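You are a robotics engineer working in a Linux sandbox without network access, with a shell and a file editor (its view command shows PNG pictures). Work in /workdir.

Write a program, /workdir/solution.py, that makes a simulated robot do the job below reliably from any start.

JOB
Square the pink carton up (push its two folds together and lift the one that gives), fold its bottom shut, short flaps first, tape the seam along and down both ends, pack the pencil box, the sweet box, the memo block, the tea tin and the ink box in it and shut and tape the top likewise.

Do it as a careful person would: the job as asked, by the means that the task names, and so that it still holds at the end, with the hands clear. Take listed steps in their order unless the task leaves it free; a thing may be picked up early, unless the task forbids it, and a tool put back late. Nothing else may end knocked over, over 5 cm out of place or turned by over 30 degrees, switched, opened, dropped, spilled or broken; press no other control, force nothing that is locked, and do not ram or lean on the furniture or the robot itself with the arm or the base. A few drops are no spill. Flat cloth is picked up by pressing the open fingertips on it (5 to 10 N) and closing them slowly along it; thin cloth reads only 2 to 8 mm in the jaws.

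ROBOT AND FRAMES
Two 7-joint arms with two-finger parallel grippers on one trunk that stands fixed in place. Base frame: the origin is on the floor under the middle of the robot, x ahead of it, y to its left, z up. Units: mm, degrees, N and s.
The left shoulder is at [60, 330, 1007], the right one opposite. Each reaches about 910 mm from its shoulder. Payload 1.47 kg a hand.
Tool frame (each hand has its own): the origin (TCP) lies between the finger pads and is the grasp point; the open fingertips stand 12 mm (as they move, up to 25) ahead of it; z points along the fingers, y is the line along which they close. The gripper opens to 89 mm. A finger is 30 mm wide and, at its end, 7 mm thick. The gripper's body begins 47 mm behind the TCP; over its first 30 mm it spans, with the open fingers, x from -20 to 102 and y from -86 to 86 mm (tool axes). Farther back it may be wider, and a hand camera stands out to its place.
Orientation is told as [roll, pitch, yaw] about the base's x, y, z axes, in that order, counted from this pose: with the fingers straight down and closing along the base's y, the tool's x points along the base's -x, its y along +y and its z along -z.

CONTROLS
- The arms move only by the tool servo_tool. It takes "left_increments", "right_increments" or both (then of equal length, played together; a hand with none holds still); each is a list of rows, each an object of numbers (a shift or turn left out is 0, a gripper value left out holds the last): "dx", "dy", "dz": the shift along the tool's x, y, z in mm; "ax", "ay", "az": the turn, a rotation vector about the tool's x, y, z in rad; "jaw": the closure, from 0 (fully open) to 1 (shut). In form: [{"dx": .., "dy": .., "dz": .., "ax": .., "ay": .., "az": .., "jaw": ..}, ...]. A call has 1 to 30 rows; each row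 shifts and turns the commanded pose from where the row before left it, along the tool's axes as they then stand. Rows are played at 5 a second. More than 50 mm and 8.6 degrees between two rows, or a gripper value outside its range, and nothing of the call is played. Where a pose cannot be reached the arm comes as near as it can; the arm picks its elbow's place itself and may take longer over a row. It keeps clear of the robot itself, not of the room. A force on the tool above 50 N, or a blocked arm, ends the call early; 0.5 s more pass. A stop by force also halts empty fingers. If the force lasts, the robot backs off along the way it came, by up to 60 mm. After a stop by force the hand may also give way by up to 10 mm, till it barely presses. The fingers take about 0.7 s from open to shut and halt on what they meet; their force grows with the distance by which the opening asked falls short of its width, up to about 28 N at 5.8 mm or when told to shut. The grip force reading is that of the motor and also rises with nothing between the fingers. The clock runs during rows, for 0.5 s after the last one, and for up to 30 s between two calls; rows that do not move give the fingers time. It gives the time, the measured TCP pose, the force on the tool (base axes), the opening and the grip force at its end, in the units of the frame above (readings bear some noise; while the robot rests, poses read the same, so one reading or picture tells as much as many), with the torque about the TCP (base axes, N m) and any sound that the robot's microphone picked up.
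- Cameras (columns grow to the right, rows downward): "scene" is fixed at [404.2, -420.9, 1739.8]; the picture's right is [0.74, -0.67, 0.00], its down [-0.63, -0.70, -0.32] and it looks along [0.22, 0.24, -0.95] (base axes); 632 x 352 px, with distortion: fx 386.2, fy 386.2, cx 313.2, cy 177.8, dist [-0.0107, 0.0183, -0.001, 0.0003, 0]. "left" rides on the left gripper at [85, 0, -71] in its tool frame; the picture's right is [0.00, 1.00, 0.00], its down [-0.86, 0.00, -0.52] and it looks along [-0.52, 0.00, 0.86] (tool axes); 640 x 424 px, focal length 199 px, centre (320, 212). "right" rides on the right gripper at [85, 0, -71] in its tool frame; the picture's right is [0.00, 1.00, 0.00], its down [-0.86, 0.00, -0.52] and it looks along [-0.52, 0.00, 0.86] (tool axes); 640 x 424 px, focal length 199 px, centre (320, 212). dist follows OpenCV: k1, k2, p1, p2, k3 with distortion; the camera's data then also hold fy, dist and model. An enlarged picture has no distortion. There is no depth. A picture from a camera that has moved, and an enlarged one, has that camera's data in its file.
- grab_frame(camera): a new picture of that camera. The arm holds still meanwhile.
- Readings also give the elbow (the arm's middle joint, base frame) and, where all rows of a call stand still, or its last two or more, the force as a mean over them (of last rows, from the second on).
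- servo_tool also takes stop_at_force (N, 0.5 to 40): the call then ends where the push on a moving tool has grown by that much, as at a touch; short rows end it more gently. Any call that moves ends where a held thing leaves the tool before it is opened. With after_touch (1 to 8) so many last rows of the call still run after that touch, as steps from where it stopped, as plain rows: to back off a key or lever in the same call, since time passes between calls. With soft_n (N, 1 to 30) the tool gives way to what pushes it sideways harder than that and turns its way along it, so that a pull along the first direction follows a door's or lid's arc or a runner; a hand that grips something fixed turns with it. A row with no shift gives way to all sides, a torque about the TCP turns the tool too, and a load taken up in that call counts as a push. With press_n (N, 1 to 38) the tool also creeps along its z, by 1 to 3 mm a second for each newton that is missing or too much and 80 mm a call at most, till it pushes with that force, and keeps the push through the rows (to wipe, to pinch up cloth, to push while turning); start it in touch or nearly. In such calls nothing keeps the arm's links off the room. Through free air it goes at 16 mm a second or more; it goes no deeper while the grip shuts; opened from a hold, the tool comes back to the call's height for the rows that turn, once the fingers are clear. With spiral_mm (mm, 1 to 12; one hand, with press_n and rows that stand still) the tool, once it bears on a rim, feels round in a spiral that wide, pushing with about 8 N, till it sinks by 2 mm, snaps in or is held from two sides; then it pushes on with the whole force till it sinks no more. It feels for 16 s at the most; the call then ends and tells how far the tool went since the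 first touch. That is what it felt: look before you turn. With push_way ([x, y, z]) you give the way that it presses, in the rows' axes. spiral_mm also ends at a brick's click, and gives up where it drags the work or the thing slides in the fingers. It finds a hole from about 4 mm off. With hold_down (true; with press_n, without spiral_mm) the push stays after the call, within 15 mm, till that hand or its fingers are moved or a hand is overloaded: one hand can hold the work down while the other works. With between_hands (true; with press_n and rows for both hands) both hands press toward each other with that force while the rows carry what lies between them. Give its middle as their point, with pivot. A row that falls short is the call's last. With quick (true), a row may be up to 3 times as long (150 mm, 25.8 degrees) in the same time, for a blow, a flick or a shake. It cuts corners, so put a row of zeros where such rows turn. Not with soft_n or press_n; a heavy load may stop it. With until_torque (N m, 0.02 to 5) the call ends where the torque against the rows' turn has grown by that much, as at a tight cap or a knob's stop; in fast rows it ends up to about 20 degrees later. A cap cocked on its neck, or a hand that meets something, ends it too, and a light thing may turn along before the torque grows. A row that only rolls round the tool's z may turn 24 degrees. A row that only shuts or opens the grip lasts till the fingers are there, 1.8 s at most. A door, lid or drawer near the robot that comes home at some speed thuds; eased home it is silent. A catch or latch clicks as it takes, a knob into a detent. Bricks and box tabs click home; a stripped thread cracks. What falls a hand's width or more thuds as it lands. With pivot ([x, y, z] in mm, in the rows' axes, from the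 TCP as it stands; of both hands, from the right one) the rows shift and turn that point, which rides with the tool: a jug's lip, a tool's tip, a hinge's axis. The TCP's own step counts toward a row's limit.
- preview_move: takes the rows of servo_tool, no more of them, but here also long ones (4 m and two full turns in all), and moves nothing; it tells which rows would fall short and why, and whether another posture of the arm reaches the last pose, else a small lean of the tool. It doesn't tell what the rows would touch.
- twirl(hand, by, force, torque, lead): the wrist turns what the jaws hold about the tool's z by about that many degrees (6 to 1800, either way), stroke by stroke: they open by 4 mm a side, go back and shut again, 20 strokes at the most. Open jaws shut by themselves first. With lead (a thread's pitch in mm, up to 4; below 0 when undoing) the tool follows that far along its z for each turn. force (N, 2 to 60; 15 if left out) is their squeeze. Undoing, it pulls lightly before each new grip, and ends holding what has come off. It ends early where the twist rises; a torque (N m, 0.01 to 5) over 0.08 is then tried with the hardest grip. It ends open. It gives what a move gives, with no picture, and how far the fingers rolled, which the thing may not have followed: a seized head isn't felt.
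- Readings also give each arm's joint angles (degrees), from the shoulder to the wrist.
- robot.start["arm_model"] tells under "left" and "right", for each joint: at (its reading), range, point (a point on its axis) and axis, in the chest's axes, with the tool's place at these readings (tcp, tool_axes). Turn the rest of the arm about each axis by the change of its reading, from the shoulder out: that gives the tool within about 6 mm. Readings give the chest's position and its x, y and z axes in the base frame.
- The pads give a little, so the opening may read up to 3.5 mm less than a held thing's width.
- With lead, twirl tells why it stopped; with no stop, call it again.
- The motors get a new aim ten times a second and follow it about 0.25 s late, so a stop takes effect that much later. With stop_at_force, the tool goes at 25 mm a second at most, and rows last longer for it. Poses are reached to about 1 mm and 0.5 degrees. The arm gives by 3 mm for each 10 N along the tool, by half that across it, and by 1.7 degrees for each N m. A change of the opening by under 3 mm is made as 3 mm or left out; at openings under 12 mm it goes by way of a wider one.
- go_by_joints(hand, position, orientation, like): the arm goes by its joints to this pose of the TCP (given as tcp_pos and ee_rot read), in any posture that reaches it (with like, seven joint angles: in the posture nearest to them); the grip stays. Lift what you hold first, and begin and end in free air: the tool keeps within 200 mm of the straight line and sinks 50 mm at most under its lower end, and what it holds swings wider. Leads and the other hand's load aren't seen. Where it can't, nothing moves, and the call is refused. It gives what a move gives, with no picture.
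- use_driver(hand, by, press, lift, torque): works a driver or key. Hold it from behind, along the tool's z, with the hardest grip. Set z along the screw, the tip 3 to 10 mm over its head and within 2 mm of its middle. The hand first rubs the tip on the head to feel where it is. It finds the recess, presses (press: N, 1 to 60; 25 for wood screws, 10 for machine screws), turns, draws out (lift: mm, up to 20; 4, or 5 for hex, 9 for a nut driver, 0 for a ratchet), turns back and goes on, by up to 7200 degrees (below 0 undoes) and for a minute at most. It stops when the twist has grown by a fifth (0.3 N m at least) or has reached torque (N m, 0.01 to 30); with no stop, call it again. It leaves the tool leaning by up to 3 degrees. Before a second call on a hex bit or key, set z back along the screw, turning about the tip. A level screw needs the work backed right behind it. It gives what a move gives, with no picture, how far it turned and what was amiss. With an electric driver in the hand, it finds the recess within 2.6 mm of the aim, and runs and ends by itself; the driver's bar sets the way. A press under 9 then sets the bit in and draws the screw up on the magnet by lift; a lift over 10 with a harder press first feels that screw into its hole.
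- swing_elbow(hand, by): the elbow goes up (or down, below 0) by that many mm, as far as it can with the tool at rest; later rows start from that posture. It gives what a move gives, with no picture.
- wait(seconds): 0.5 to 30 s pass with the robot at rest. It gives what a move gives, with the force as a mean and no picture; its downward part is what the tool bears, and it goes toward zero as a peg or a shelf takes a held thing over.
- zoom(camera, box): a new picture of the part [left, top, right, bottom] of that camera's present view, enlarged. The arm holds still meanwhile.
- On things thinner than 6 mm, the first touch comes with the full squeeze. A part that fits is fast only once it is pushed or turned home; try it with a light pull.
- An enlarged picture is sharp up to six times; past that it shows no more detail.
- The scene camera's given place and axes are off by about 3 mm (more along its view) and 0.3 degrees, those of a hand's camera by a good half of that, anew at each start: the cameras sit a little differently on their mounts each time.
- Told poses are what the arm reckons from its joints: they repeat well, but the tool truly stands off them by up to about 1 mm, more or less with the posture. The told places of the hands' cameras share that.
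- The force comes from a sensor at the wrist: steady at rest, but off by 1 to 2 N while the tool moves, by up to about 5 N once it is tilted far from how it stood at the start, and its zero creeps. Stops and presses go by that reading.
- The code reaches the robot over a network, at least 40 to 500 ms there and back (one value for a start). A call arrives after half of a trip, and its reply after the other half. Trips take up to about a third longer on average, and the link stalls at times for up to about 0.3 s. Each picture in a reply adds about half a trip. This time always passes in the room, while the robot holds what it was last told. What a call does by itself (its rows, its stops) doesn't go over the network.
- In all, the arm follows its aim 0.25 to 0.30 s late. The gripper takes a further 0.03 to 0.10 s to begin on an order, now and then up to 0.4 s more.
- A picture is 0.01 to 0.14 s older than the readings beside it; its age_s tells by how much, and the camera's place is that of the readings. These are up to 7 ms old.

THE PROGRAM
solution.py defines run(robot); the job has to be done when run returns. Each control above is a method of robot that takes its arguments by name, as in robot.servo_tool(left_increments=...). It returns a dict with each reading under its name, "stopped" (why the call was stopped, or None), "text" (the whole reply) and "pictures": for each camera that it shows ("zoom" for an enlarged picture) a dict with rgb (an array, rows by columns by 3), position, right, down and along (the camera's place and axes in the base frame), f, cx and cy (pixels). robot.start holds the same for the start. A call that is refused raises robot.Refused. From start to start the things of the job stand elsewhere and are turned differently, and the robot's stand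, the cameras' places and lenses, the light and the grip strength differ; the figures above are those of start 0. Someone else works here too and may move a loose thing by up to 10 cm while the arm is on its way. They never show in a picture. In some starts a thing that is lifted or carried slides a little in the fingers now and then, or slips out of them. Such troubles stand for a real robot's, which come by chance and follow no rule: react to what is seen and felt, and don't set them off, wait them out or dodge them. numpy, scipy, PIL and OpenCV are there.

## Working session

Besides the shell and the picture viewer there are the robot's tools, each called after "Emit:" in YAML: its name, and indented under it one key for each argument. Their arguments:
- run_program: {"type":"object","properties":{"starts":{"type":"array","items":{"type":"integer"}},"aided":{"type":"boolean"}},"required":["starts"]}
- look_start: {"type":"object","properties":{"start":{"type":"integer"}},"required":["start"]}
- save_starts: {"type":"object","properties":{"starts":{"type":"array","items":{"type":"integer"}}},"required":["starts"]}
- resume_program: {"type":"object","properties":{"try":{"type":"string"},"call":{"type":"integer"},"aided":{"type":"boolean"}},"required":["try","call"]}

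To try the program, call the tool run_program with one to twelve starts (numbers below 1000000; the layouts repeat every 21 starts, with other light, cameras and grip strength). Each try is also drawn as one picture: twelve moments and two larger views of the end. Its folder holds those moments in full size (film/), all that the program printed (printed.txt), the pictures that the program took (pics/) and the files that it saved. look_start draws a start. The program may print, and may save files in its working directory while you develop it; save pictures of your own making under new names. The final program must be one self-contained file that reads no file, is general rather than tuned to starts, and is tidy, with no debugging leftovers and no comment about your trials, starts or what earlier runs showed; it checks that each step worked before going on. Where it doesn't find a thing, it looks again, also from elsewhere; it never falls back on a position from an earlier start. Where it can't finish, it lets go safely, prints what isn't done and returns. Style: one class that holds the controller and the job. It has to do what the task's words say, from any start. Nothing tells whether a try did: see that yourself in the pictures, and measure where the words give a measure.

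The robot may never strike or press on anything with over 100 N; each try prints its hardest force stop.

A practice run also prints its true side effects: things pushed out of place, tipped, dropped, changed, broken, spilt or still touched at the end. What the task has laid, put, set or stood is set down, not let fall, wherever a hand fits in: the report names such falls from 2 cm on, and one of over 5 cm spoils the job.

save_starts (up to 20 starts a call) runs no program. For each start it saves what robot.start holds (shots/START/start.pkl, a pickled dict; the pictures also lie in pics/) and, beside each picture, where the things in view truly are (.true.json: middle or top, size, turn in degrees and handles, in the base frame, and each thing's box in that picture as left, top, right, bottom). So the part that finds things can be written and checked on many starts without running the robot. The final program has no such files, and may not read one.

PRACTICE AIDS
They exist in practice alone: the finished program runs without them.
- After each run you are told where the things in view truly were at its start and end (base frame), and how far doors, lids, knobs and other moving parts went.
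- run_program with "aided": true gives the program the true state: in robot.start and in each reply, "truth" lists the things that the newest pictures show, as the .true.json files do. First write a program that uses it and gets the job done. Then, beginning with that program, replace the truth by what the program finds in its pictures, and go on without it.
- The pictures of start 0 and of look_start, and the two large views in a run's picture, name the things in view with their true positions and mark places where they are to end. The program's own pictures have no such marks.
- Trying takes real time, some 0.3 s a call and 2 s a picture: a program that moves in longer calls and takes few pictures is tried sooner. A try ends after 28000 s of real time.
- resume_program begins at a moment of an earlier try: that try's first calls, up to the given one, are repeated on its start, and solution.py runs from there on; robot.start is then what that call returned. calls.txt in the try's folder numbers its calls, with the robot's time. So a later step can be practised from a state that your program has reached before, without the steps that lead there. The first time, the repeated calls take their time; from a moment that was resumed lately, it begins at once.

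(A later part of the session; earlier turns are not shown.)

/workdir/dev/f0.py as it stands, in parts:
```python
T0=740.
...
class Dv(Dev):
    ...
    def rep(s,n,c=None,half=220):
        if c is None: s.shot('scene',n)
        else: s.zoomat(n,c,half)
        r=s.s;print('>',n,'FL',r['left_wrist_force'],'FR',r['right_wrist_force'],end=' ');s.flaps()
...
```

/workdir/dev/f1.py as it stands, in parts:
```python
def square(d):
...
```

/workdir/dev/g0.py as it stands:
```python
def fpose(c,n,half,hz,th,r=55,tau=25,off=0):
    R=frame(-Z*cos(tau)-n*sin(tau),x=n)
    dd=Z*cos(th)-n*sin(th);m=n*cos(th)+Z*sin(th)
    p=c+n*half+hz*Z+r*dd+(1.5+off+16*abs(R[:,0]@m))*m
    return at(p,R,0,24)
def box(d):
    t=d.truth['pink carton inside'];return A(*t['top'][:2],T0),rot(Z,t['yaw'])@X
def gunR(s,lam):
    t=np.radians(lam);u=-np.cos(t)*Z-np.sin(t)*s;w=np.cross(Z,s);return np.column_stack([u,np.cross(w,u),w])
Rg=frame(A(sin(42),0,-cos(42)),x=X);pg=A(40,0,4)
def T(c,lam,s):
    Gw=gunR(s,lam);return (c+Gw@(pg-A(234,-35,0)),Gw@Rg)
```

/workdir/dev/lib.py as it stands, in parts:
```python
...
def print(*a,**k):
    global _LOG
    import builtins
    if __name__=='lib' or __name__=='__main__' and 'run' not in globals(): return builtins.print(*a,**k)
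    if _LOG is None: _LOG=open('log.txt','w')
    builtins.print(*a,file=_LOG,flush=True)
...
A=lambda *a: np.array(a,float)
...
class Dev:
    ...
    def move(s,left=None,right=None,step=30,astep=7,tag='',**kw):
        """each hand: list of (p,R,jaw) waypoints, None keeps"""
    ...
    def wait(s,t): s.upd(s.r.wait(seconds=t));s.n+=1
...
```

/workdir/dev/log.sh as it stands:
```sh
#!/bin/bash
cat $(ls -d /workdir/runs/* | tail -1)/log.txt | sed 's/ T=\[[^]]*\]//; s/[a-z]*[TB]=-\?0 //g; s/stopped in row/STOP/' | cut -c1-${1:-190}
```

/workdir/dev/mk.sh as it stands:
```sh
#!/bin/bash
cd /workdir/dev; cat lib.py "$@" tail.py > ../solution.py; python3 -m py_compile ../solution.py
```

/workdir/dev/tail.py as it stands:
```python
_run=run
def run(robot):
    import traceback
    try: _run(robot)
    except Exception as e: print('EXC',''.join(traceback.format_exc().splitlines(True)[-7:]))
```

View /workdir/m.png

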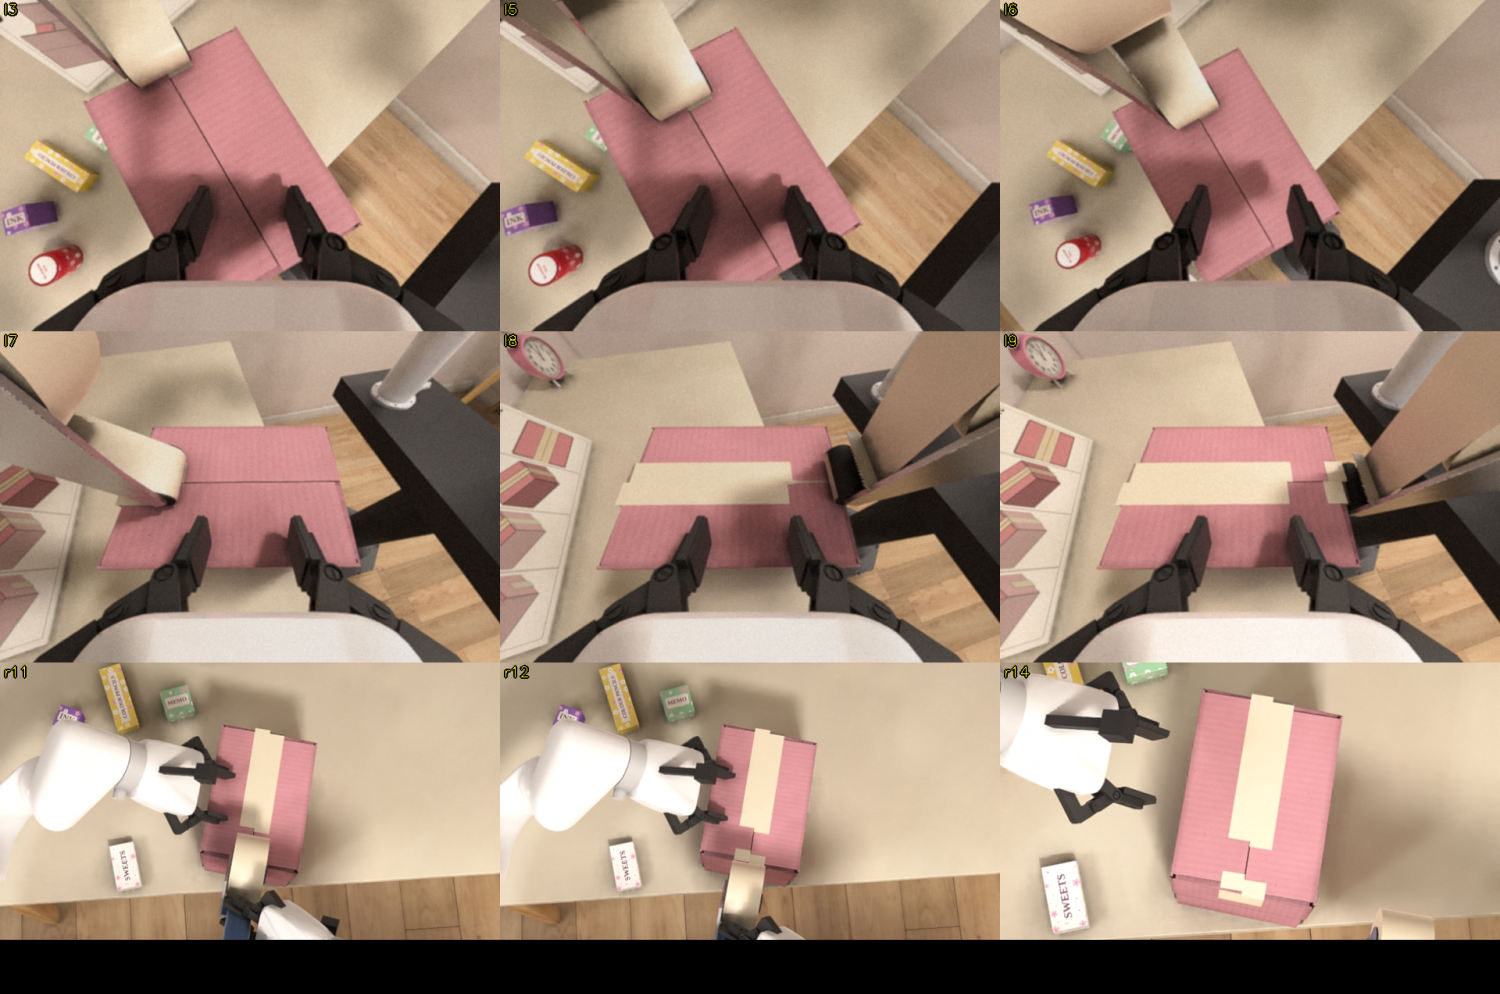

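```bash
cd /workdir
python3 - <<'E'
import pickle,json,glob,numpy as np
for n in range(20):
    p=pickle.load(open(f'/workdir/shots/{n}/start.pkl','rb'))
    T={}
    for f in glob.glob(f'/workdir/shots/{n}/pics/*.true.json'):
        t=json.load(open(f))
        for x in (t['things'] if isinstance(t,dict) else t): T[x['name']]=x
    s=''
    for k in('pencil box','sweet box','memo block','tea tin','ink box'):
        if k in T:
            c=np.array(T[k]['centre'][:2]);d=c-(60,330);rel=(T[k]['yaw']-np.degrees(np.arctan2(d[1],d[0]))+90)%180-90
            s+=f" {k[:3]} {c[0]:.0f},{c[1]:4.0f} d{np.hypot(*d):.0f}"+(f" r{rel:3.0f}" if k[0] in 'ps' else '')
        else: s+=f' {k[:3]} ?'
    c=T.get('pink carton',{})
    print(n,[round(x) for x in p['chest position']],c.get('foot_top_z',[0])[0],c.get('centre',[0,0])[:2],c.get('yaw'),s)
E
```

```text
0 [0, 0, 1007] 740.0 [647.0, -247.0] -104.0  pen 791, -51 d824 r-83 swe 639, 101 d623 r 75 mem 803, 141 d767 tea 575,  -3 d613 ink 678, -31 d716
1 [0, 0, 1007] 740.0 [715.0, -222.0] -104.0  pen 791,  21 d794 r-48 swe 642, 127 d616 r  0 mem 680, -34 d719 tea 548,  -8 d594 ink 731, 161 d692
2 [0, 0, 1007] 740.0 [630.0, -36.0] -84.0  pen 842, 185 d795 r 25 swe 531, 186 d493 r 25 mem 824,  79 d804 tea 704, 294 d645 ink 801, 277 d743
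3 [0, 0, 1007] 0 [0, 0] None  pen 878, 153 d837 r 73 swe 631, 204 d585 r -5 mem 663,  45 d667 tea 729, 253 d673 ink 556,  25 d582
4 [0, 0, 1007] 740.0 [612.0, -244.0] -73.0  pen 815,  47 d806 r-27 swe 548, -63 d627 r-77 mem 565,  42 d581 tea 656, -22 d692 ink 602, 139 d575
5 [0, 0, 1007] 0 [0, 0] None  pen 823,  70 d806 r -3 swe 894, 170 d849 r 60 mem 646,  22 d662 tea 589, 110 d573 ink 687, 217 d637
6 [0, 0, 1007] 740.0 [676.0, -226.0] -106.0  pen 896,-129 d954 r-85 swe 794, 136 d759 r 66 mem 743,  25 d748 tea 648, -30 d689 ink 650, 150 d617
7 [0, 0, 1007] 740.0 [667.0, -148.0] -88.0  pen 769, 140 d734 r-61 swe 584,  42 d598 r  1 mem 712, 270 d655 tea 596, 161 d562 ink 684, 148 d650
8 [0, 0, 1007] 740.0 [629.0, -256.0] -63.0  pen 807,  88 d785 r 65 swe 626,   5 d653 r 68 mem 532, -21 d588 tea 729, -36 d763 ink 641, 149 d609
9 [0, 0, 1007] 740.0 [627.0, -196.0] -75.0  pen 848,  58 d834 r-14 swe 638, 163 d602 r 58 mem 808, -51 d839 tea 554,  32 d577 ink 630,  25 d646
10 [0, 0, 1007] 0 [0, 0] None  pen 593,  47 d603 r 11 swe 875, 203 d825 r-60 mem 630, 274 d573 tea 746,  57 d738 ink 731, 189 d686
11 [0, 0, 1007] 740.0 [687.0, -262.0] -117.0  pen 854, -19 d867 r-58 swe 598, 160 d564 r 39 mem 813,  95 d789 tea 563,  14 d594 ink 678,  15 d694
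12 [0, 0, 1007] 740.0 [631.0, -117.0] -85.0  pen 862,  -8 d870 r -1 swe 764, 194 d717 r 43 mem 673,  91 d658 tea 565,  73 d567 ink 530, 203 d487
13 [0, 0, 1007] 740.0 [614.0, -99.0] -92.0  pen 816,  11 d821 r-71 swe 600,  65 d602 r -7 mem 704,  58 d699 tea 613, 305 d554 ink 559, 164 d526
14 [0, 0, 1007] 0 [0, 0] None  pen 839, 114 d808 r 54 swe 580, 213 d533 r-17 mem 729, 139 d696 tea 520,  51 d538 ink 841, -39 d864
15 [0, 0, 1007] 740.0 [564.0, -296.0] -82.0  pen 815,-149 d894 r-33 swe 716,-104 d787 r-37 mem 861,   7 d864 tea 581,-112 d683 ink 724,  21 d732
16 [0, 0, 1007] 0 [0, 0] None  pen 525,  28 d554 r-36 swe 615, 192 d572 r-89 mem 864,  60 d848 tea 844, 156 d803 ink 762,  31 d763
17 [0, 0, 1007] 0 [0, 0] None  pen 747, 117 d719 r 25 swe 617,  95 d605 r-70 mem 735,  35 d737 tea 539,  -7 d586 ink 650, 185 d608
18 [0, 0, 1007] 740.0 [658.0, -244.0] -83.0  pen 782,  88 d761 r-59 swe 543, 123 d525 r 50 mem 705, -63 d755 tea 666, 173 d626 ink 657,  21 d672
19 [0, 0, 1007] 740.0 [610.0, -232.0] -79.0  pen 857, 121 d824 r -6 swe 535, -33 d598 r-39 mem 639, -33 d683 tea 624,  86 d615 ink 781,-140 d861
```

```bash
cd /workdir; cat > dev/g5.py <<'E'
def run(robot):
    d=Dv(robot)
    c=A(605,-37,T0);N={'left':Y,'right':-Y};hz=173
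    F=lambda h,th,off=0,r=52:fpose(c,N[h],106.5,hz,th,r=r,off=off,tau=np.interp(th,[100,150],[25,10]))
    d.strict=False
    for top,w in((148,6),(160,10)):
        d.move(**{h:[F(h,t) for t in np.linspace(45,top,14)] for h in N},step=10);d.wait(w);d.rep(f'a{top}',c+170*Z)
        d.move(**{h:[F(h,x) for x in np.linspace(top,45,10)]+[F(h,45,50)] for h in N},step=15);d.rep(f'r{top}',c+170*Z)
E
dev/mk.sh f0.py g0.py g5.py
```

```text
(no output)
```

Emit:
resume_program:
  try: "026_start2"
  call: 70
  aided: true

```text
start 2: the program ran to its end; ended at 253 s after 11 calls; force stops 0; side effects: none; picture: runs/031_start2/film.png
truly, at the start (base frame, mm): pink carton middle [630.0, -36.0, 742.0], turned -84.0 degrees; pencil box middle [842.0, 185.0, 751.0], turned 14.0 degrees; pink carton inside top [586.0, -41.0, 818.0], turned -84.0 degrees; sweet box middle [531.0, 186.0, 753.0], turned 8.0 degrees; memo block middle [824.0, 79.0, 755.0], turned -78.0 degrees; tea tin middle [704.0, 294.0, 759.0], turned -9.0 degrees; ink box middle [801.0, 277.0, 760.0], turned -114.0 degrees; pink carton back bottom flap middle [558.0, -195.0, 751.0], turned to 0.0 degrees (shut 90.0, open 0.0); pink carton front bottom flap middle [542.0, -46.0, 742.0], turned to 0.0 degrees (shut 90.0, open 0.0); pink carton left bottom flap middle [543.0, -16.0, 748.0], turned to 0.0 degrees (shut 90.0, open 0.0); pink carton back wall middle [647.0, -185.0, 751.0], turned to 178.0 degrees (shut 90.0, open 0.0); pink carton left wall middle [627.0, -6.0, 748.0], turned to 2.0 degrees (shut 90.0, open 0.0); pink carton back top flap middle [735.0, -176.0, 751.0], turned to 0.0 degrees (shut 90.0, open 0.0); pink carton left top flap middle [711.0, 3.0, 748.0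], turned to 0.0 degrees (shut 90.0, open 0.0); pink carton front top flap middle [719.0, -27.0, 742.0], turned to 0.0 degrees (shut 90.0, open 0.0)
truly, at the end (base frame, mm): pink carton middle [528.0, -39.0, 866.0], turned -89.0 degrees; pencil box middle [842.0, 185.0, 751.0], turned 14.0 degrees; pink carton inside top [605.0, -38.0, 911.0], turned -89.0 degrees; sweet box middle [531.0, 186.0, 753.0], turned 8.0 degrees; memo block middle [824.0, 79.0, 755.0], turned -78.0 degrees; tea tin middle [704.0, 294.0, 759.0], turned -9.0 degrees; ink box middle [801.0, 277.0, 760.0], turned -114.0 degrees; pink carton right bottom flap middle [606.0, -108.0, 909.0], turned to 96.1 degrees (shut 90.0, open 0.0); pink carton left bottom flap middle [604.0, 30.0, 908.0], turned to 97.6 degrees (shut 90.0, open 0.0); pink carton right wall middle [607.0, -146.0, 866.0], turned to 89.3 degrees (shut 90.0, open 0.0); pink carton left wall middle [604.0, 68.0, 866.0], turned to 89.3 degrees (shut 90.0, open 0.0); pink carton front bottom flap middle [528.0, -39.0, 955.0], turned to 0.0 degrees (shut 90.0, open 0.0); pink carton back bottom flap middle [682.0, -39.0, 955.0], turned to 0.0 degrees (shut 90.0, open 0.0); pink carton back wall middle [682.0, -39.0, 866.0], turned to 90.7 degrees (shut 90.0, open 0.0); pink carton right top flap middle [606.0, -146.0, 782.0], turned to -0.0 degrees (shut 90.0, open 0.0); pink carton left top flap middle [604.0, 68.0, 782.0], turned to 0.0 degrees (shut 90.0, open 0.0)
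truly, parts that move: pink carton back bottom flap turns from 90 (shut) to 0 (open) degrees: 0 at the start, 0 to 0 on the way, 0 at the end; pink carton front bottom flap turns from 90 (shut) to 0 (open) degrees: 0 at the start, 0 to 0 on the way, 0 at the end; pink carton left bottom flap turns from 90 (shut) to 0 (open) degrees: 0 at the start, 0 to 160.3 on the way, 97.6 at the end; pink carton back wall turns from 90 (shut) to 0 (open) degrees: 178 at the start, 90.3 to 178 on the way, 90.7 at the end; pink carton left wall turns from 90 (shut) to 0 (open) degrees: 2 at the start, 2 to 89.7 on the way, 89.3 at the end; pink carton back top flap turns from 90 (shut) to 0 (open) degrees: 0 at the start, 0 to 0 on the way, 0 at the end; pink carton left top flap turns from 90 (shut) to 0 (open) degrees: 0 at the start, 0 to 0 on the way, 0 at the end; pink carton front top flap turns from 90 (shut) to 0 (open) degrees: 0 at the start, 0 to 1.3 on the way, 1.1 at the end
```

```bash
cd /workdir; dev/log.sh 200 | grep -v '>> stops' | sed 's/| stops so.*//'
```

```text
#1  t=220.6 l p=[605.0 31.2 902.6] rpy=[0.1 -10.7 -90.2] F=[-0.3 -2.0 3.0] w=18.1 q=29,29,-4,89,14,57,108 
#1  t=220.6 r p=[604.9 -105.2 902.5] rpy=[-0.4 -10.9 90.4] F=[0.9 2.5 2.2] w=17.6 q=23,23,-5,98,15,55,100 
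> a148 FL [-0.4, -1.8, 2.9] FR [0.9, 2.6, 1.7]
 backwall=90 frontT=1 leftB=147 leftwall=90 rightB=145 rightwall=90 {'centre': [529.0, -38.0, 866.0], 'yaw': -90.0, 'tilt': 90}
#5  t=232.1 l p=[605.3 83.4 1012.3] rpy=[0.0 -25.1 -89.9] F=[-0.2 -0.1 0.3] w=18.1 q=17,17,-2,91,27,66,95 
#5  t=232.1 r p=[605.0 -157.6 1012.1] rpy=[-0.2 -24.7 90.0] F=[-0.1 0.2 0.1] w=18.1 q=12,14,-4,94,27,69,88 
> r148 FL [-0.2, -0.1, 0.3] FR [-0.1, 0.2, 0.1]
 backwall=90 frontT=1 leftB=88 leftwall=90 rightB=88 rightwall=90 {'centre': [528.0, -39.0, 866.0], 'yaw': -90.0, 'tilt': 90}
#7  t=237.5 l p=[604.5 38.9 894.7] rpy=[0.0 -10.0 -90.0] F=[-0.2 -2.5 2.5] w=18.1 q=29,29,-4,91,13,56,107 
#7  t=237.5 r p=[605.2 -113.0 893.9] rpy=[-0.1 -10.0 90.2] F=[0.3 2.0 2.1] w=18.1 q=23,24,-5,98,14,55,100 
> a160 FL [-0.7, -2.5, 1.6] FR [0.1, 2.7, 0.1]
 backwall=91 frontT=1 leftB=160 leftwall=89 rightB=158 rightwall=89 {'centre': [528.0, -39.0, 866.0], 'yaw': -89.0, 'tilt': 90}
#10  t=252.7 l p=[605.0 83.7 1012.3] rpy=[-0.1 -24.9 -89.7] F=[0.1 -0.1 0.3] w=18.1 q=17,17,-1,91,26,66,96 
#10  t=252.7 r p=[604.6 -158.3 1011.4] rpy=[-0.1 -24.9 89.9] F=[-0.1 0.4 0.0] w=18.1 q=12,14,-4,95,27,69,88 
> r160 FL [0.1, -0.1, 0.3] FR [-0.1, 0.4, 0.0]
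 backwall=91 frontT=1 leftB=98 leftwall=89 rightB=96 rightwall=89 {'centre': [528.0, -39.0, 866.0], 'yaw': -89.0, 'tilt': 90}
```

```bash
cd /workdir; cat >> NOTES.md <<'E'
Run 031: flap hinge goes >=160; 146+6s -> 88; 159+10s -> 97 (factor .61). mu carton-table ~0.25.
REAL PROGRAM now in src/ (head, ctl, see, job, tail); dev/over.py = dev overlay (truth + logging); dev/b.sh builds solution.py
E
mkdir -p src; cat > src/head.py <<'E'
"""Square up the pink carton, tape its bottom, pack five goods and tape its top.

Lengths are in mm and angles in degrees.  A pose is (TCP position, tool axes as
columns); a waypoint is a pose, with the wanted opening as an optional third item.
"""
import re

import cv2
import numpy as np
from scipy.optimize import least_squares
from scipy.spatial.transform import Rotation

X, Y, Z = np.eye(3)
SIDE = {"left": 1, "right": -1}
LEVEL_TOOL = np.diag([-1.0, 1.0, -1.0])     # tool axes at roll = pitch = yaw = 0
OPEN = 88.7
TABLE = 740.0

# The carton, between the middles of its boards.
HALF_LONG, HALF_WIDE, FLAP = 106.5, 77.0, 74.0
SHORT_HINGE, LONG_HINGE = 47.0, 51.0        # from the middle of the walls
ON_FLAPS, ON_BOTTOM = 126.0, 52.5           # height of that middle over the table
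LEFT_FOLD, RIGHT_FOLD = -105.0, 251.7       # lying flat, from the middle of the front wall

# Where the work is done: both arms reach all round the carton there.
FLAT_SPOT = np.array([630.0, -36.0, TABLE])
BOX_SPOT = np.array([608.0, -48.0, TABLE])
SEAM_YAW = -15.0
SPLAY = 48.0
PARKING = [(540, 420), (670, 420), (540, 550), (670, 550), (600, 680), (730, 680), (790, 450)]

# In packing order: size, place in the carton (along, across) and the hand's place across it.
# The tall goods stay clear of the arc that the short flaps sweep.
GOODS = {
    "sweet box": ((78, 42, 26), (-31, -31), -37),
    "memo block": ((52, 52, 30), (-27, 41), 39),
    "tea tin": ((54, 54, 38), (20, -38), -38),
    "ink box": ((42, 42, 40), (23, 38), 38),
    "pencil box": ((125, 40, 22), (7, 0), -15),
}

# The tape gun lying on its side: x along the handle to the head, z up, from the handle's middle.
GUN_HEIGHT = 29.0
GUN_GRIP = np.array([40.0, 0.0, 4.0])
GUN_SLANT = 42.0
ROLLER = np.array([234.0, -35.0, 0.0])
ROLLER_RADIUS = 12.0


def vec(*items):
    return np.array(items, float)


def sin(angle):
    return np.sin(np.radians(angle))


def cos(angle):
    return np.cos(np.radians(angle))


def unit(v):
    return np.asarray(v, float) / np.linalg.norm(v)


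def heading(angle):
    return vec(cos(angle), sin(angle), 0)


def bearing(v):
    return np.degrees(np.arctan2(v[1], v[0]))


def wrap(angle, period=360):
    return (angle + period / 2) % period - period / 2


def turned(axis, angle):
    return Rotation.from_rotvec(unit(axis) * np.radians(angle)).as_matrix()


def tool_axes(z, x):
    """Axes with the fingers along z and the camera's side as near to x as can be."""
    z = unit(z)
    x = unit(x - z * (x @ z))
    return np.column_stack([x, np.cross(z, x), z])


def leaning(way, angle, camera):
    """Axes of a hand that points down and, by that angle, along a level way."""
    return tool_axes(-Z * cos(angle) + way * sin(angle), camera)


def tip_at(point, axes, edge=0.0, opening=30.0):
    """The pose that puts the fingertips, or their edge at tool x = edge, at a point."""
    swing = (opening / 2 - 8.2) / 55
    ahead = 25.5 - 55 * (1 - np.sqrt(1 - swing ** 2))
    return point - axes @ vec(edge, 0, ahead), axes


def raised(pose, by):
    return pose[0] + by * Z, pose[1]


def between(start, end, share):
    twist = Rotation.from_matrix(start[1].T @ end[1]).as_rotvec()
    axes = start[1] @ Rotation.from_rotvec(twist * share).as_matrix()
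    return start[0] + (end[0] - start[0]) * share, axes


def steps(start, end, step, turn):
    """How many equal steps lead from one pose to another."""
    angle = np.degrees(Rotation.from_matrix(start[1].T @ end[1]).magnitude())
    return max(1, int(np.ceil(max(np.linalg.norm(end[0] - start[0]) / step, angle / turn))))


E
cat > src/ctl.py <<'E'
class CartonPacker:
    """The controller of both arms, the cameras' evaluation and the job itself."""

    def __init__(self, robot):
        self.robot = robot
        self.state = robot.start
        self.model = robot.start["arm_model"]
        self.aim = {hand: self.pose(hand) for hand in SIDE}
        self.load = {hand: None for hand in SIDE}
        self.goods = {}
        self.packed = []
        self.gun_home = None
        self.centre, self.yaw = BOX_SPOT, -90.0

    # ---------------------------------------------------------------- readings

    def pose(self, hand):
        angles = Rotation.from_euler("xyz", self.state[hand + "_ee_rot"], degrees=True)
        return vec(*self.state[hand + "_tcp_pos"]), angles.as_matrix() @ LEVEL_TOOL

    def force(self, hand):
        return vec(*self.state[hand + "_wrist_force"])

    def opening(self, hand):
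        return self.state[hand + "_grip_width"]

    def shoulder(self, hand):
        return vec(60, 330 * SIDE[hand], TABLE)

    @staticmethod
    def require(condition, trouble):
        if not condition:
            raise RuntimeError(trouble)

    # -------------------------------------------------------------- kinematics

    def forward(self, hand, joints):
        """The tool's pose and each joint's point and axis at these joint angles."""
        model = self.model[hand]
        axes = np.array(model["axis"], float)
        axes /= np.linalg.norm(axes, axis=1, keepdims=True)
        turns = Rotation.from_rotvec(axes * np.radians(joints - model["at"])[:, None]).as_matrix()
        frame, shift = np.eye(3), vec(*self.state["chest position"])
        points, ways = [], []
        for point, axis, turn in zip(np.array(model["point"], float), axes, turns):
            points.append(frame @ point + shift)
            ways.append(frame @ axis)
            shift = shift + frame @ (point - turn @ point)
            frame = frame @ turn
        tool = frame @ model["tcp"] + shift, frame @ np.array(model["tool_axes"]).T
        return tool, np.array(points), np.array(ways)

    def inverse(self, hand, pose, joints, rounds=25):
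        """Joint angles near the given ones for a pose, and by how much they miss it."""
        low, high = (np.array(self.model[hand]["range"], float) + [4, -4]).T
        for _ in range(rounds):
            (position, axes), points, ways = self.forward(hand, joints)
            twist = Rotation.from_matrix(pose[1] @ axes.T).as_rotvec()
            error = np.r_[pose[0] - position, 200 * twist]
            miss = np.linalg.norm(error)
            if miss < 0.5:
                break
            error *= min(1, 100 / miss)
            jacobian = np.vstack([np.cross(ways, position - points).T, 200 * ways.T])
            for _ in range(2):
                gain = np.linalg.solve(jacobian @ jacobian.T + 100 * np.eye(6), error)
                moved = joints + np.degrees(jacobian.T @ gain)
                stuck = (moved < low) | (moved > high)
                if not stuck.any():
                    break
                jacobian[:, stuck] = 0
            joints = np.clip(moved, low, high)
        return joints, miss

    def ease(self, hand, joints, path):
        """How well the arm follows a path from a posture: above 0 it can, 65 is the best."""
        low, high = np.array(self.model[hand]["range"], float).T
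        track = [joints]
        for start, end in zip(path, path[1:]):
            count = steps(start, end, 60, 15)
            for k in range(1, count + 1):
                joints, miss = self.inverse(hand, between(start, end, k / count), joints)
                if miss > 1.5:
                    return -miss
                track.append(joints)
        track = np.array(track)
        room = np.minimum(track - low, high - track).min()
        wrist = max(0, track[:, 5].min(), -track[:, 5].max())
        stretch = max(0, 42 - track[:, 3].min())
        return (min(room, 35) + min(wrist, 30) - 2 * stretch - 0.1 * np.abs(track[:, 2]).max()
                - 0.2 * max(0, -track[:, 1].min() - 30))

    def best_posture(self, hand, path, wide=True):
        """(ease, joint angles at the start) of the posture that suits a path best."""
        uppers = [(10, 10, 0, 100)] + wide * [(-35, 35, 45, 110), (-60, 60, 80, 120)]
        wrists = [(0, 60)] + wide * [(80, 60), (-80, 60), (0, -40)]
        best, tried = (-np.inf, None), []
        for upper in uppers:
            for wrist in wrists:
                for roll in (-110, 0, 110):
                    joints, miss = self.inverse(hand, path[0], vec(*upper, *wrist, roll), 40)
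                    if miss > 1 or any(np.abs(joints - old).max() < 20 for old in tried):
                        continue
                    tried.append(joints)
                    ease = self.ease(hand, joints, path)
                    if ease > best[0]:
                        best = ease, joints
        return best

    # ------------------------------------------------------------------ motion

    def move(self, left=None, right=None, step=35.0, turn=7.0, touch=None):
        """Play the hands' waypoints together; True if the force `touch` ended it early."""
        ways = {hand: way if isinstance(way, list) else [way]
                for hand, way in (("left", left), ("right", right)) if way is not None}
        rows = {hand: [] for hand in ways}
        last = {hand: self.aim[hand] for hand in ways}
        for index in range(max(map(len, ways.values()))):
            goals = {hand: way[min(index, len(way) - 1)] for hand, way in ways.items()}
            count = max(steps(last[hand], goal, step, turn) for hand, goal in goals.items())
            for hand, goal in goals.items():
                rows[hand] += [between(last[hand], goal, k / count) + tuple(goal[2:])
                               for k in range(1, count + 1)]
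                last[hand] = goal[:2]
        while any(rows.values()):
            wanted = dict(self.aim)
            stop = self.play({hand: rows[hand][:30] for hand in rows}, touch)
            if not stop:
                rows = {hand: rows[hand][30:] for hand in rows}
            elif "held thing" not in stop:
                self.require(touch, "the hand met something on its way")
                return True
            else:
                # Empty fingers that spring back from a push also raise this stop.
                self.require(not any(self.lost(hand) for hand in SIDE), "a held thing slipped out")
                found = re.search(r"row (\d+)", stop)
                done = int(found.group(1)) - 1 if found else 0
                rest = {hand: rows[hand][done:] if hand in rows else [wanted[hand]]
                        for hand in SIDE}
                return self.move(step=min(1.5 * step, 45), turn=8.0, touch=touch, **rest)
        return False

    def play(self, poses, touch):
        """One servo call through these poses; returns why it was stopped, if it was."""
        arguments = {"stop_at_force": touch} if touch else {}
        for hand, way in poses.items():
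            position, axes = self.aim[hand]
            rows = []
            for goal in way:
                shift = axes.T @ (goal[0] - position)
                twist = Rotation.from_matrix(axes.T @ goal[1]).as_rotvec()
                row = dict(zip(("dx", "dy", "dz", "ax", "ay", "az"), map(float, [*shift, *twist])))
                if len(goal) > 2:
                    row["jaw"] = float(np.clip(1 - goal[2] / OPEN, 0, 1))
                rows.append(row)
                position, axes = goal[:2]
            arguments[hand + "_increments"] = rows
            self.aim[hand] = position, axes
        self.state = self.robot.servo_tool(**arguments)
        stop = self.state["stopped"]
        for hand in SIDE:
            if stop or f"{hand} hand out of reach" in self.state["text"]:
                short = np.linalg.norm(self.aim[hand][0] - self.pose(hand)[0])
                self.aim[hand] = self.pose(hand)
                self.require(stop or short < 25, f"the {hand} hand cannot reach its aim")
        return stop

    def settle(self, hand):
        """In free air the hand is where it is aimed: drop what stops have added up."""
        self.aim[hand] = self.pose(hand)

    def jaws(self, hand, opening):
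        row = {"jaw": float(np.clip(1 - opening / OPEN, 0, 1))}
        self.state = self.robot.servo_tool(**{hand + "_increments": [row]})
        return self.opening(hand)

    def lost(self, hand):
        return self.load[hand] is not None and self.opening(hand) < 12

    def wait(self, seconds):
        self.state = self.robot.wait(seconds=seconds)

    def jump(self, hand, pose, joints):
        angles = Rotation.from_matrix(pose[1] @ LEVEL_TOOL).as_euler("xyz", degrees=True)
        self.state = self.robot.go_by_joints(hand=hand, position=pose[0].tolist(),
                                             orientation=angles.tolist(), like=joints.tolist())
        self.settle(hand)

    def rest_pose(self, hand, axes=None):
        if axes is None:
            axes = tool_axes(-Z, SIDE[hand] * Y)
        return vec(400, 420 * SIDE[hand], TABLE + 350), axes

    def prepare(self, hand, path):
        """Make sure that the arm can follow a path, changing its posture aside if need be."""
        joints = vec(*self.state[hand + "_joint angles"])
        direct = self.ease(hand, joints, [self.aim[hand]] + path)
        if direct > 42:
            return
        aside = self.rest_pose(hand, path[0][1])
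        ease, joints = self.best_posture(hand, [aside] + path)
        self.require(max(ease, direct) > -15 and (joints is not None or direct > 0),
                     f"the {hand} arm cannot follow the way")
        if ease > direct + 8:
            position, axes = self.aim[hand]
            high = vec(*position[:2], max(position[2], TABLE + 250))
            self.move(**{hand: [(high, axes), (aside[0], axes)]}, step=45)
            self.jump(hand, aside, joints)

    def go_to_rest(self):
        for hand in SIDE:
            pose = self.rest_pose(hand)
            self.jump(hand, pose, self.best_posture(hand, [pose], wide=False)[1])

E
cat > src/see.py <<'E'
    # ------------------------------------------------------------------ vision

E
cat > src/job.py <<'E'
    # ------------------------------------------------------- handling the goods

    def grasp_pose(self, name, centre, way, tilt=0.0, offset=0.0):
        """Grip a good by the top of its sides; `way` is the camera's side of the hand."""
        size = GOODS[name][0]
        axes = leaning(way, tilt, way)
        lowest = max(4.0, size[2] - 12 - 0.2 * tilt)
        point = centre + way * (offset + 0.12 * tilt) + Z * (lowest + 16 * sin(tilt))
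        return tip_at(point, axes, opening=size[1])

    def grasp_ways(self, name, yaw):
        length, width, _ = GOODS[name][0]
        period = 30 if name == "tea tin" else 90 if length == width else 180
        return [heading(yaw + turn) for turn in range(0, 360, period)]

    def gap_to_goods(self, point, but):
        """Distance from a point on the table to the nearest other good."""
        gaps = [np.inf]
        for name, (centre, yaw) in self.goods.items():
            if name != but and name not in self.packed:
                local = np.abs(turned(Z, -yaw) @ (point - centre))[:2]
                gaps.append(np.linalg.norm(np.maximum(local - vec(*GOODS[name][0][:2]) / 2, 0)))
        return min(gaps)

    def finger_room(self, name, way):
        centre, across = self.goods[name][0], np.cross(Z, way)
        reach = GOODS[name][0][1] / 2 + 22
        return min(self.gap_to_goods(centre + across * side * reach + way * along, name)
                   for side in (-1, 1) for along in (-16, 0, 16))

    def choose_grasp(self, name, after, tilts, offset=0.0):
        """The easiest (way, tilt) of the left hand, given the poses `after` the grasp."""
        centre, yaw = self.goods[name]
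        outward = unit(centre - self.shoulder("left"))
        for tilt in tilts:
            options = []
            for way in self.grasp_ways(name, yaw):
                if tilt and way @ outward < 0.3:
                    continue
                grasp = self.grasp_pose(name, centre, way, tilt, offset)
                path = [raised(grasp, 90), grasp, raised(grasp, 50)] + after(way, tilt)
                ease = self.best_posture("left", path, wide=False)[0]
                options.append((ease - 3 * max(0, 10 - self.finger_room(name, way)), way))
            ease, way = max(options, key=lambda option: option[0], default=(-np.inf, None))
            if ease > 25:
                return way, tilt
        return None

    def pick(self, name, after, tilts=(0,), offset=0.0):
        """Look at a good from close by and grip it; gives (way, tilt), or None if it failed."""
        width = GOODS[name][0][1]
        for _ in range(4):
            choice = self.choose_grasp(name, after, tilts, offset)
            if choice is None:
                return None
            way, tilt = choice
            centre = self.goods[name][0]
            grasp = self.grasp_pose(name, centre, way, tilt, offset)
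            hover = raised(grasp, 90)
            self.prepare("left", [raised(grasp, 130), grasp, raised(grasp, 50)] + after(way, tilt))
            self.move(left=[raised(grasp, 130) + (OPEN,), hover], step=45)
            self.settle("left")
            if not self.sight_good(name):
                return None
            found, yaw = self.goods[name]
            nearest = max(self.grasp_ways(name, bearing(way) if name == "tea tin" else yaw),
                          key=lambda other: other @ way)
            if np.linalg.norm(found - centre) < 25 and nearest @ way > cos(15):
                break
        grasp = self.grasp_pose(name, found, nearest, tilt, offset)
        self.move(left=raised(grasp, 32) + (width + 20,))
        if not self.move(left=grasp, step=5, touch=5) and abs(self.jaws("left", 0) - width) < 6:
            self.load["left"] = name
            return nearest, tilt
        self.jaws("left", width + 20)
        self.move(left=raised(grasp, 90))
        return None

    def set_down(self, pose, opening):
        """Lower the left hand to a pose, or until its load is borne, and let go."""
        self.move(left=pose, step=4, touch=4)
        self.require(not self.lost("left"), "a held thing slipped out")
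        self.load["left"] = None
        self.jaws("left", opening)

    def drag(self, hand, start, goal, opening):
        """Press the fingertips on a flat thing and slide it over the table."""
        self.prepare(hand, [raised(start, 120), start, goal, raised(goal, 120)])
        self.move(**{hand: [raised(start, 120) + (opening,), raised(start, 14)]}, step=45)
        self.require(self.move(**{hand: raised(start, -14)}, step=2.5, touch=3),
                     "nothing lies under the fingers")
        depth = self.pose(hand)[0][2] - start[0][2] - 2.5
        self.move(**{hand: [raised(start, depth), raised(goal, depth)]}, step=14, turn=3)
        self.move(**{hand: [raised(goal, 15), raised(goal, 120)]}, step=25)
        self.settle(hand)

    def pull_nearer(self, name):
        """Slide a good that is too far to be gripped toward the left arm."""
        centre, yaw = self.goods[name]
        hand = min(SIDE, key=lambda hand: np.linalg.norm(centre - self.shoulder(hand)))
        outward = unit(centre - self.shoulder(hand))
        axes = leaning(outward, 42, outward)
        top = centre + Z * GOODS[name][0][2]
        goal = top + 110 * unit(self.shoulder("left") - centre)
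        self.drag(hand, tip_at(top, axes, -16), tip_at(goal, axes, -16), 22)

    def park(self, name):
        """Stand a good to the left of the working place, ready for a grip from above."""
        spot = max((vec(x, y, TABLE) for x, y in PARKING),
                   key=lambda spot: min(self.gap_to_goods(spot, name), 85))

        def after(way, tilt):
            turn = np.clip(wrap(90 - bearing(way), 180), -45, 45) if tilt else 0
            goal = heading(bearing(way) + turn) if tilt else Y * np.sign(way[1] + 1e-6)
            pose = self.grasp_pose(name, spot, goal, tilt)
            return [raised(pose, 48), pose]

        choice = self.pick(name, after, tilts=(0, 15, 28, 42))
        if choice is None:
            return False
        above, pose = after(*choice)
        self.move(left=[raised(self.aim["left"], 48), above, raised(pose, 8)], step=25)
        self.set_down(raised(pose, -1), GOODS[name][0][1] + 20)
        self.move(left=raised(pose, 100))
        self.goods[name] = spot, bearing(pose[1][:, 0])
        return True

    def clear_table(self):
        """Move the goods out of the way of the carton and the hands."""
        self.survey_goods()
        for _ in range(14):
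            waiting = [name for name, (centre, _) in self.goods.items() if centre[1] < 350]
            if not waiting:
                return
            name = min(waiting, key=lambda name: np.linalg.norm(self.goods[name][0]
                                                                - self.shoulder("left")))
            if self.park(name):
                continue
            if self.choose_grasp(name, lambda way, tilt: [], (0, 15, 28, 42)) is None:
                self.pull_nearer(name)
            self.go_to_rest()
            self.survey_goods()
        raise RuntimeError("the goods could not be moved aside")

    # ---------------------------------------------------------------- squaring

    def watch(self, centre, way=Y):
        """Hold both hands high beside the carton, their cameras toward it."""
        poses = {}
        for hand, side in SIDE.items():
            out = side * way
            poses[hand] = centre + 270 * out + 330 * Z, leaning(-out, 25, out)
            self.prepare(hand, [poses[hand]])
        self.move(**poses, step=45)
        for hand in SIDE:
            self.settle(hand)

    def bring_flat_carton(self):
        """Slide the flat carton to the working place; gives its front wall's middle and yaw."""
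        middle, yaw = self.find_flat()
        for _ in range(4):
            self.watch(vec(600, middle[1] - 70, TABLE))
            middle, yaw = self.sight_tube(middle, yaw, 2)[:2]
            if np.linalg.norm(middle - FLAT_SPOT) < 20 and abs(yaw + 90) < 8:
                return middle, yaw
            start, goal = (tip_at(point + 105 * heading(angle) + 9 * Z,
                                  tool_axes(-Z, heading(angle + 90)), opening=OPEN)
                           for point, angle in ((middle, yaw), (FLAT_SPOT, -90)))
            self.move(left=self.rest_pose("left"), step=45)
            self.drag("right", start, goal, OPEN)
            middle, yaw = FLAT_SPOT, -90.0
        raise RuntimeError("the flat carton could not be brought within reach")

    @staticmethod
    def fold_pose(middle, yaw, angle, squeeze, lift=0.0, across=0.0):
        """The right fingers at the right fold of a tube that is open by `angle`."""
        along = heading(yaw)
        point = (middle + along * (RIGHT_FOLD - squeeze - 150 * (1 - cos(angle)))
                 + Z * (lift + 150 * (sin(angle) - sin(2))) + across * np.cross(Z, along))
        return tip_at(point, tool_axes(-Z, along), -16, 44)

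    def push_folds(self, middle, yaw, height):
        """Push the two folds together and lift the right one; True if the tube opened."""
        along = heading(yaw)

        def left(squeeze, lift, lean=2):
            point = middle + along * (LEFT_FOLD + squeeze) + Z * (lift + 32 * (sin(lean) - sin(2)))
            return tip_at(point, leaning(along, lean, -along), -16, 44)

        def right(angle, squeeze, lift):
            return self.fold_pose(middle, yaw, angle, squeeze, lift)

        self.move(left=[left(-30, 200) + (44,), left(-12, 70), left(-12, 8)],
                  right=[right(2, -30, 200) + (44,), right(2, -12, 70), right(2, -12, 8)])
        self.require(self.move(left=left(-12, -6), step=1.5, touch=2), "the table was not felt")
        low = self.pose("left")[0][2] - left(0, 0)[0][2] + 0.8
        self.require(self.move(right=right(2, -12, -6), step=1.5, touch=2), "the table was not felt")
        high = self.pose("right")[0][2] - right(2, 0, 0)[0][2] + height
        plan = ((2, -8), (2, 8), (4, 12), (4, 26), (7, 25), (10, 22), (15, 16), (22, 11), (32, 8))
        self.move(left=[left(squeeze, low) for _, squeeze in plan],
                  right=[right(angle, squeeze, high - max(0, angle - 15) / 6)
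                         for angle, squeeze in plan], step=4)
        opened = abs(self.force("left") @ along) < 14
        if opened:
            plan = ((45, 4, 2), (55, 3, 2), (66, 2, 10), (77, 2, 18), (87, 2, 24))
            lefts = [left(squeeze + 1, low, lean) for _, squeeze, lean in plan]
            rights = [right(angle, squeeze, high - 3 - angle / 22) for angle, squeeze, _ in plan]
            self.move(left=lefts, right=rights, step=6)
            self.wait(7)
            self.move(left=lefts[::-1] + [left(0, low)] * 2,
                      right=[right(angle, squeeze, high - 6) for angle, squeeze in
                             ((82, 0), (77, 0), (66, 0), (55, 0), (45, -2), (35, -5), (25, -12))],
                      step=8)
        self.move(left=[left(-14, low + 2), left(-20, 200)],
                  right=[right(25, -25, high), right(25, -35, 160)], step=20)
        return opened

    def overbend(self, middle, yaw):
        """Pin the lowest flap and bend the tube well past square, so that it stays square."""
        along = heading(yaw)
        across = np.cross(Z, along)
        pinning = leaning(across, 65, Z)

        def pin(back, lift):
            return tip_at(middle + 20 * along - back * across + lift * Z, pinning, -16, 35)

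        def wall(angle):
            point = (middle + along * (105 + 133 * cos(angle)) - 20 * across
                     + Z * (1.5 + 133 * sin(angle)))
            return tip_at(point, tool_axes(-Z, along), -16, 44)

        def fold(angle, squeeze=0, lift=-14):
            return self.fold_pose(middle, yaw, angle, squeeze, lift, -20)

        entry = [raised((middle - 190 * along - 230 * across, pinning), 260), pin(215, 110),
                 pin(170, 14), pin(112, 11)]
        self.prepare("left", entry)
        self.move(left=[entry[0] + (35,)] + entry[1:],
                  right=[fold(20, -25, 150) + (44,), fold(20, -14)])
        self.require(self.move(left=pin(112, -8), step=3, touch=4), "the flap was not felt")
        self.move(left=raised(self.pose("left"), -14))
        self.move(right=[fold(angle) for angle in range(20, 86, 5)]
                  + [wall(angle) for angle in range(95, 136, 5)], step=10)
        self.wait(8)
        self.move(right=[wall(angle) for angle in range(130, 89, -10)]
                  + [fold(angle, -3) for angle in (80, 70, 60)] + [fold(60, -30, 127)], step=15)
        self.move(left=[pin(112, 13), pin(200, 30), entry[1], entry[0]], step=25)

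    def square_up(self):
        middle, yaw = self.bring_flat_carton()
        angle = 2
        for height in (7.5, 9.5, 6.0, 7.5):
            opened = self.push_folds(middle, yaw, height)
            self.watch(middle)
            middle, yaw, angle = self.sight_tube(middle, yaw, 45 if opened else 2)
            if angle > 18:
                break
        self.require(angle > 18, "the carton did not open")
        for _ in range(2):
            self.overbend(middle, yaw)
            self.watch(middle)
            middle, yaw, angle = self.sight_tube(middle, yaw, 90)
            if angle > 70:
                break
        self.require(angle > 70, "the carton does not stay square")
        self.centre, self.yaw = middle + heading(yaw) * 75 * cos(angle), yaw

    # ---------------------------------------------------------- turning it over

    def roll_over(self, start, goal, ways, half, rolls, swing):
        """Clamp the carton between both hands and roll it about the line between them.

        `start` and `goal` are that line's middle, `ways` its yaws, `swing` its top height.
        """
        def pose(hand, share, gap, height):
            line = heading(ways[0] + (ways[1] - ways[0]) * share)
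            out = SIDE[hand] * line
            axes = turned(line, rolls[0] + (rolls[1] - rolls[0]) * share) @ leaning(-out, 60, Z)
            middle = start + (goal - start) * share
            return tip_at(vec(*middle[:2], height) + out * (half + gap), axes, 16, 45)

        top = TABLE + swing
        arc = [(0, start[2] + 20), (0.15, top - 8), (0.3, top), (0.5, top + 2), (0.7, top),
               (0.85, top - 8), (1, goal[2] + 15), (1, goal[2] + 2)]
        for hand in SIDE:
            self.prepare(hand, [pose(hand, 0, 110, TABLE + 280), pose(hand, 0, 50, start[2])]
                         + [pose(hand, share, 0, height) for share, height in arc]
                         + [pose(hand, 1, 110, TABLE + 280)])
        self.move(**{hand: [pose(hand, 0, 110, TABLE + 280) + (53,),
                            pose(hand, 0, 75, start[2] + 40), pose(hand, 0, 35, start[2])]
                     for hand in SIDE})
        self.move(**{hand: pose(hand, 0, -8, start[2]) for hand in SIDE}, step=5)
        squeeze = (self.force("left") - self.force("right")) @ heading(ways[0]) / 2
        self.require(squeeze > 4, "the carton is not between the hands")
        self.move(**{hand: [pose(hand, share, -8, height) for share, height in arc]
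                     for hand in SIDE}, step=10, turn=4)
        self.move(**{hand: pose(hand, 1, 6, goal[2] + 2) for hand in SIDE}, step=4)
        self.move(**{hand: [pose(hand, 1, 40, goal[2] + 2), pose(hand, 1, 110, TABLE + 280)]
                     for hand in SIDE})

    def stand_bottom_up(self):
        self.roll_over(self.centre + HALF_WIDE * Z, BOX_SPOT + ON_FLAPS * Z,
                       (self.yaw + 180, 90), HALF_LONG + 1.5, (-40, 50), 160)
        self.centre, self.yaw = BOX_SPOT, -90.0

    def turn_upright(self):
        """Two quarter turns: on to one end, then on to the taped bottom."""
        self.look_at_box(ON_FLAPS, 90, 90)
        along, way = heading(SEAM_YAW), SEAM_YAW + 90
        lying = BOX_SPOT + (HALF_LONG + 1.5) * Z
        self.roll_over(self.centre + ON_FLAPS * Z, lying, (self.yaw + 90, way), HALF_WIDE + 1.5,
                       (45, -45), 176)
        self.roll_over(lying + 28 * along, BOX_SPOT + (ON_BOTTOM + 28) * Z, (way, way),
                       HALF_WIDE + 1.5, (45, -45), 148)
        self.centre, self.yaw = BOX_SPOT, SEAM_YAW

    # ------------------------------------------------------------------- flaps

    def sides(self):
        """The way from the carton to the left hand: the normal of its walls that is nearest y."""
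        return heading(90 + wrap(self.yaw, 90))

    def look_at_box(self, level, short, long):
        """Measure the standing carton, whose upper flaps are about at these angles."""
        self.watch(self.centre, self.sides())
        return self.sight_box(level, short, long)

    def flap_pose(self, hand, half, hinge, angle, lean, gap=0.0, radius=52.0, face=1):
        """Fingertips on the outer (1) or inner (-1) face of the flap on that hand's side."""
        out = SIDE[hand] * self.sides()
        axes = leaning(-out, lean, out)
        board, normal = Z * cos(angle) - out * sin(angle), out * cos(angle) + Z * sin(angle)
        clear = 1.5 + gap + 16 * abs(axes[:, 0] @ normal)
        point = self.centre + half * out + hinge * Z + radius * board + face * clear * normal
        return tip_at(point, axes)

    def fold_short_flaps(self, level):
        """Card keeps three fifths of a bend, so the flaps are bent far into the carton."""
        def pose(hand, angle, gap=0, radius=52):
            return self.flap_pose(hand, HALF_LONG, level + SHORT_HINGE, angle,
                                  np.interp(angle, (100, 150), (25, 10)), gap, radius)

        self.move(**{hand: [pose(hand, 0, 50, 120) + (18,), pose(hand, 0, 20)] for hand in SIDE})
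        self.move(**{hand: [pose(hand, angle) for angle in range(0, 151, 10)] for hand in SIDE},
                  step=10)
        self.wait(7)
        self.move(**{hand: [pose(hand, angle) for angle in range(140, 59, -20)]
                     + [pose(hand, 50, 70)] for hand in SIDE}, step=18)

    def fold_long_flaps(self, level, rest):
        def pose(hand, angle, gap=0, radius=50):
            # A flap that leans out is met at its edge, and by the fingers' side.
            radius += np.interp(angle, (-50, -30), (12, 0))
            return self.flap_pose(hand, HALF_WIDE, level + LONG_HINGE, angle,
                                  np.interp(angle, (-30, 0), (45, 30)), gap, radius)

        start = pose("left", rest, 25), pose("right", rest, 25)
        self.move(left=[raised(start[0], 70) + (44,), start[0]],
                  right=[raised(start[1], 70) + (44,), start[1]])
        self.move(**{hand: [pose(hand, angle) for angle in np.linspace(rest, 90, 14)]
                     + [pose(hand, 90, -3)] for hand in SIDE}, step=8)
        self.wait(4)
        self.move(**{hand: [pose(hand, angle) for angle in (80, 65, 50, 35)] + [pose(hand, 35, 50)]
                     for hand in SIDE}, step=12)

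    def splay_long_flaps(self):
        """Bend the long top flaps outward, to make room for the hand."""
        def pose(hand, angle, gap=0, radius=55):
            return self.flap_pose(hand, HALF_WIDE, ON_BOTTOM + LONG_HINGE, angle, 20, gap, radius, -1)

        self.move(**{hand: [pose(hand, 0, -20, 130) + (44,), pose(hand, 0, 12, 100),
                            pose(hand, 0, 12)] for hand in SIDE})
        self.move(**{hand: [pose(hand, angle) for angle in np.linspace(0, -SPLAY / 0.6, 10)]
                     for hand in SIDE}, step=10)
        self.wait(6)
        self.move(**{hand: [pose(hand, angle) for angle in (-65, -50, -35)] + [pose(hand, -35, 0, 130)]
                     for hand in SIDE}, step=15)

    def swing_to(self, yaw, level, splay):
        """Pinch the long flap on the near or right side and slide the carton round by it."""
        def pinch(share, back=0):
            out = heading(self.yaw + (yaw - self.yaw) * share - 90)
            board = Z * cos(splay) + out * sin(splay)
            centre = self.centre + (BOX_SPOT - self.centre) * share
            point = centre + HALF_WIDE * out + (level + LONG_HINGE) * Z + (54 + back) * board
            return point, tool_axes(-board, np.cross(Z, out))

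        arc = [pinch(share) for share in np.linspace(0, 1, 12)]
        entry, leave = raised(pinch(0, 60), 40), raised(pinch(1, 60), 40)
        self.prepare("right", [entry] + arc + [leave])
        self.move(left=self.rest_pose("left"), right=entry + (50,), step=45)
        self.move(right=[pinch(0, 60), arc[0]], step=20)
        self.require(1.5 < self.jaws("right", 0) < 8, "the flap was missed")
        self.move(right=arc, step=12, turn=5)
        self.jaws("right", 44)
        self.move(right=[pinch(1, 60), leave], step=25)
        self.centre, self.yaw = BOX_SPOT, yaw

    def shut(self, level, splay):
        """Fold the flaps that point up, the short ones first."""
        if self.yaw > -50:
            self.look_at_box(level, 0, -splay)
            self.swing_to(-90.0, level, splay)
        self.look_at_box(level, 0, -splay)
        self.fold_short_flaps(level)
        self.look_at_box(level, 90, -splay)
        self.swing_to(SEAM_YAW, level, splay)
        self.look_at_box(level, 90, -splay)
        self.fold_long_flaps(level, -splay)

    # ------------------------------------------------------------------ taping

    @staticmethod
    def gun_grip(frame, origin):
        """The hand's pose on the handle of a gun that has these axes and origin."""
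        return origin + frame @ GUN_GRIP, frame @ leaning(X, GUN_SLANT, X)

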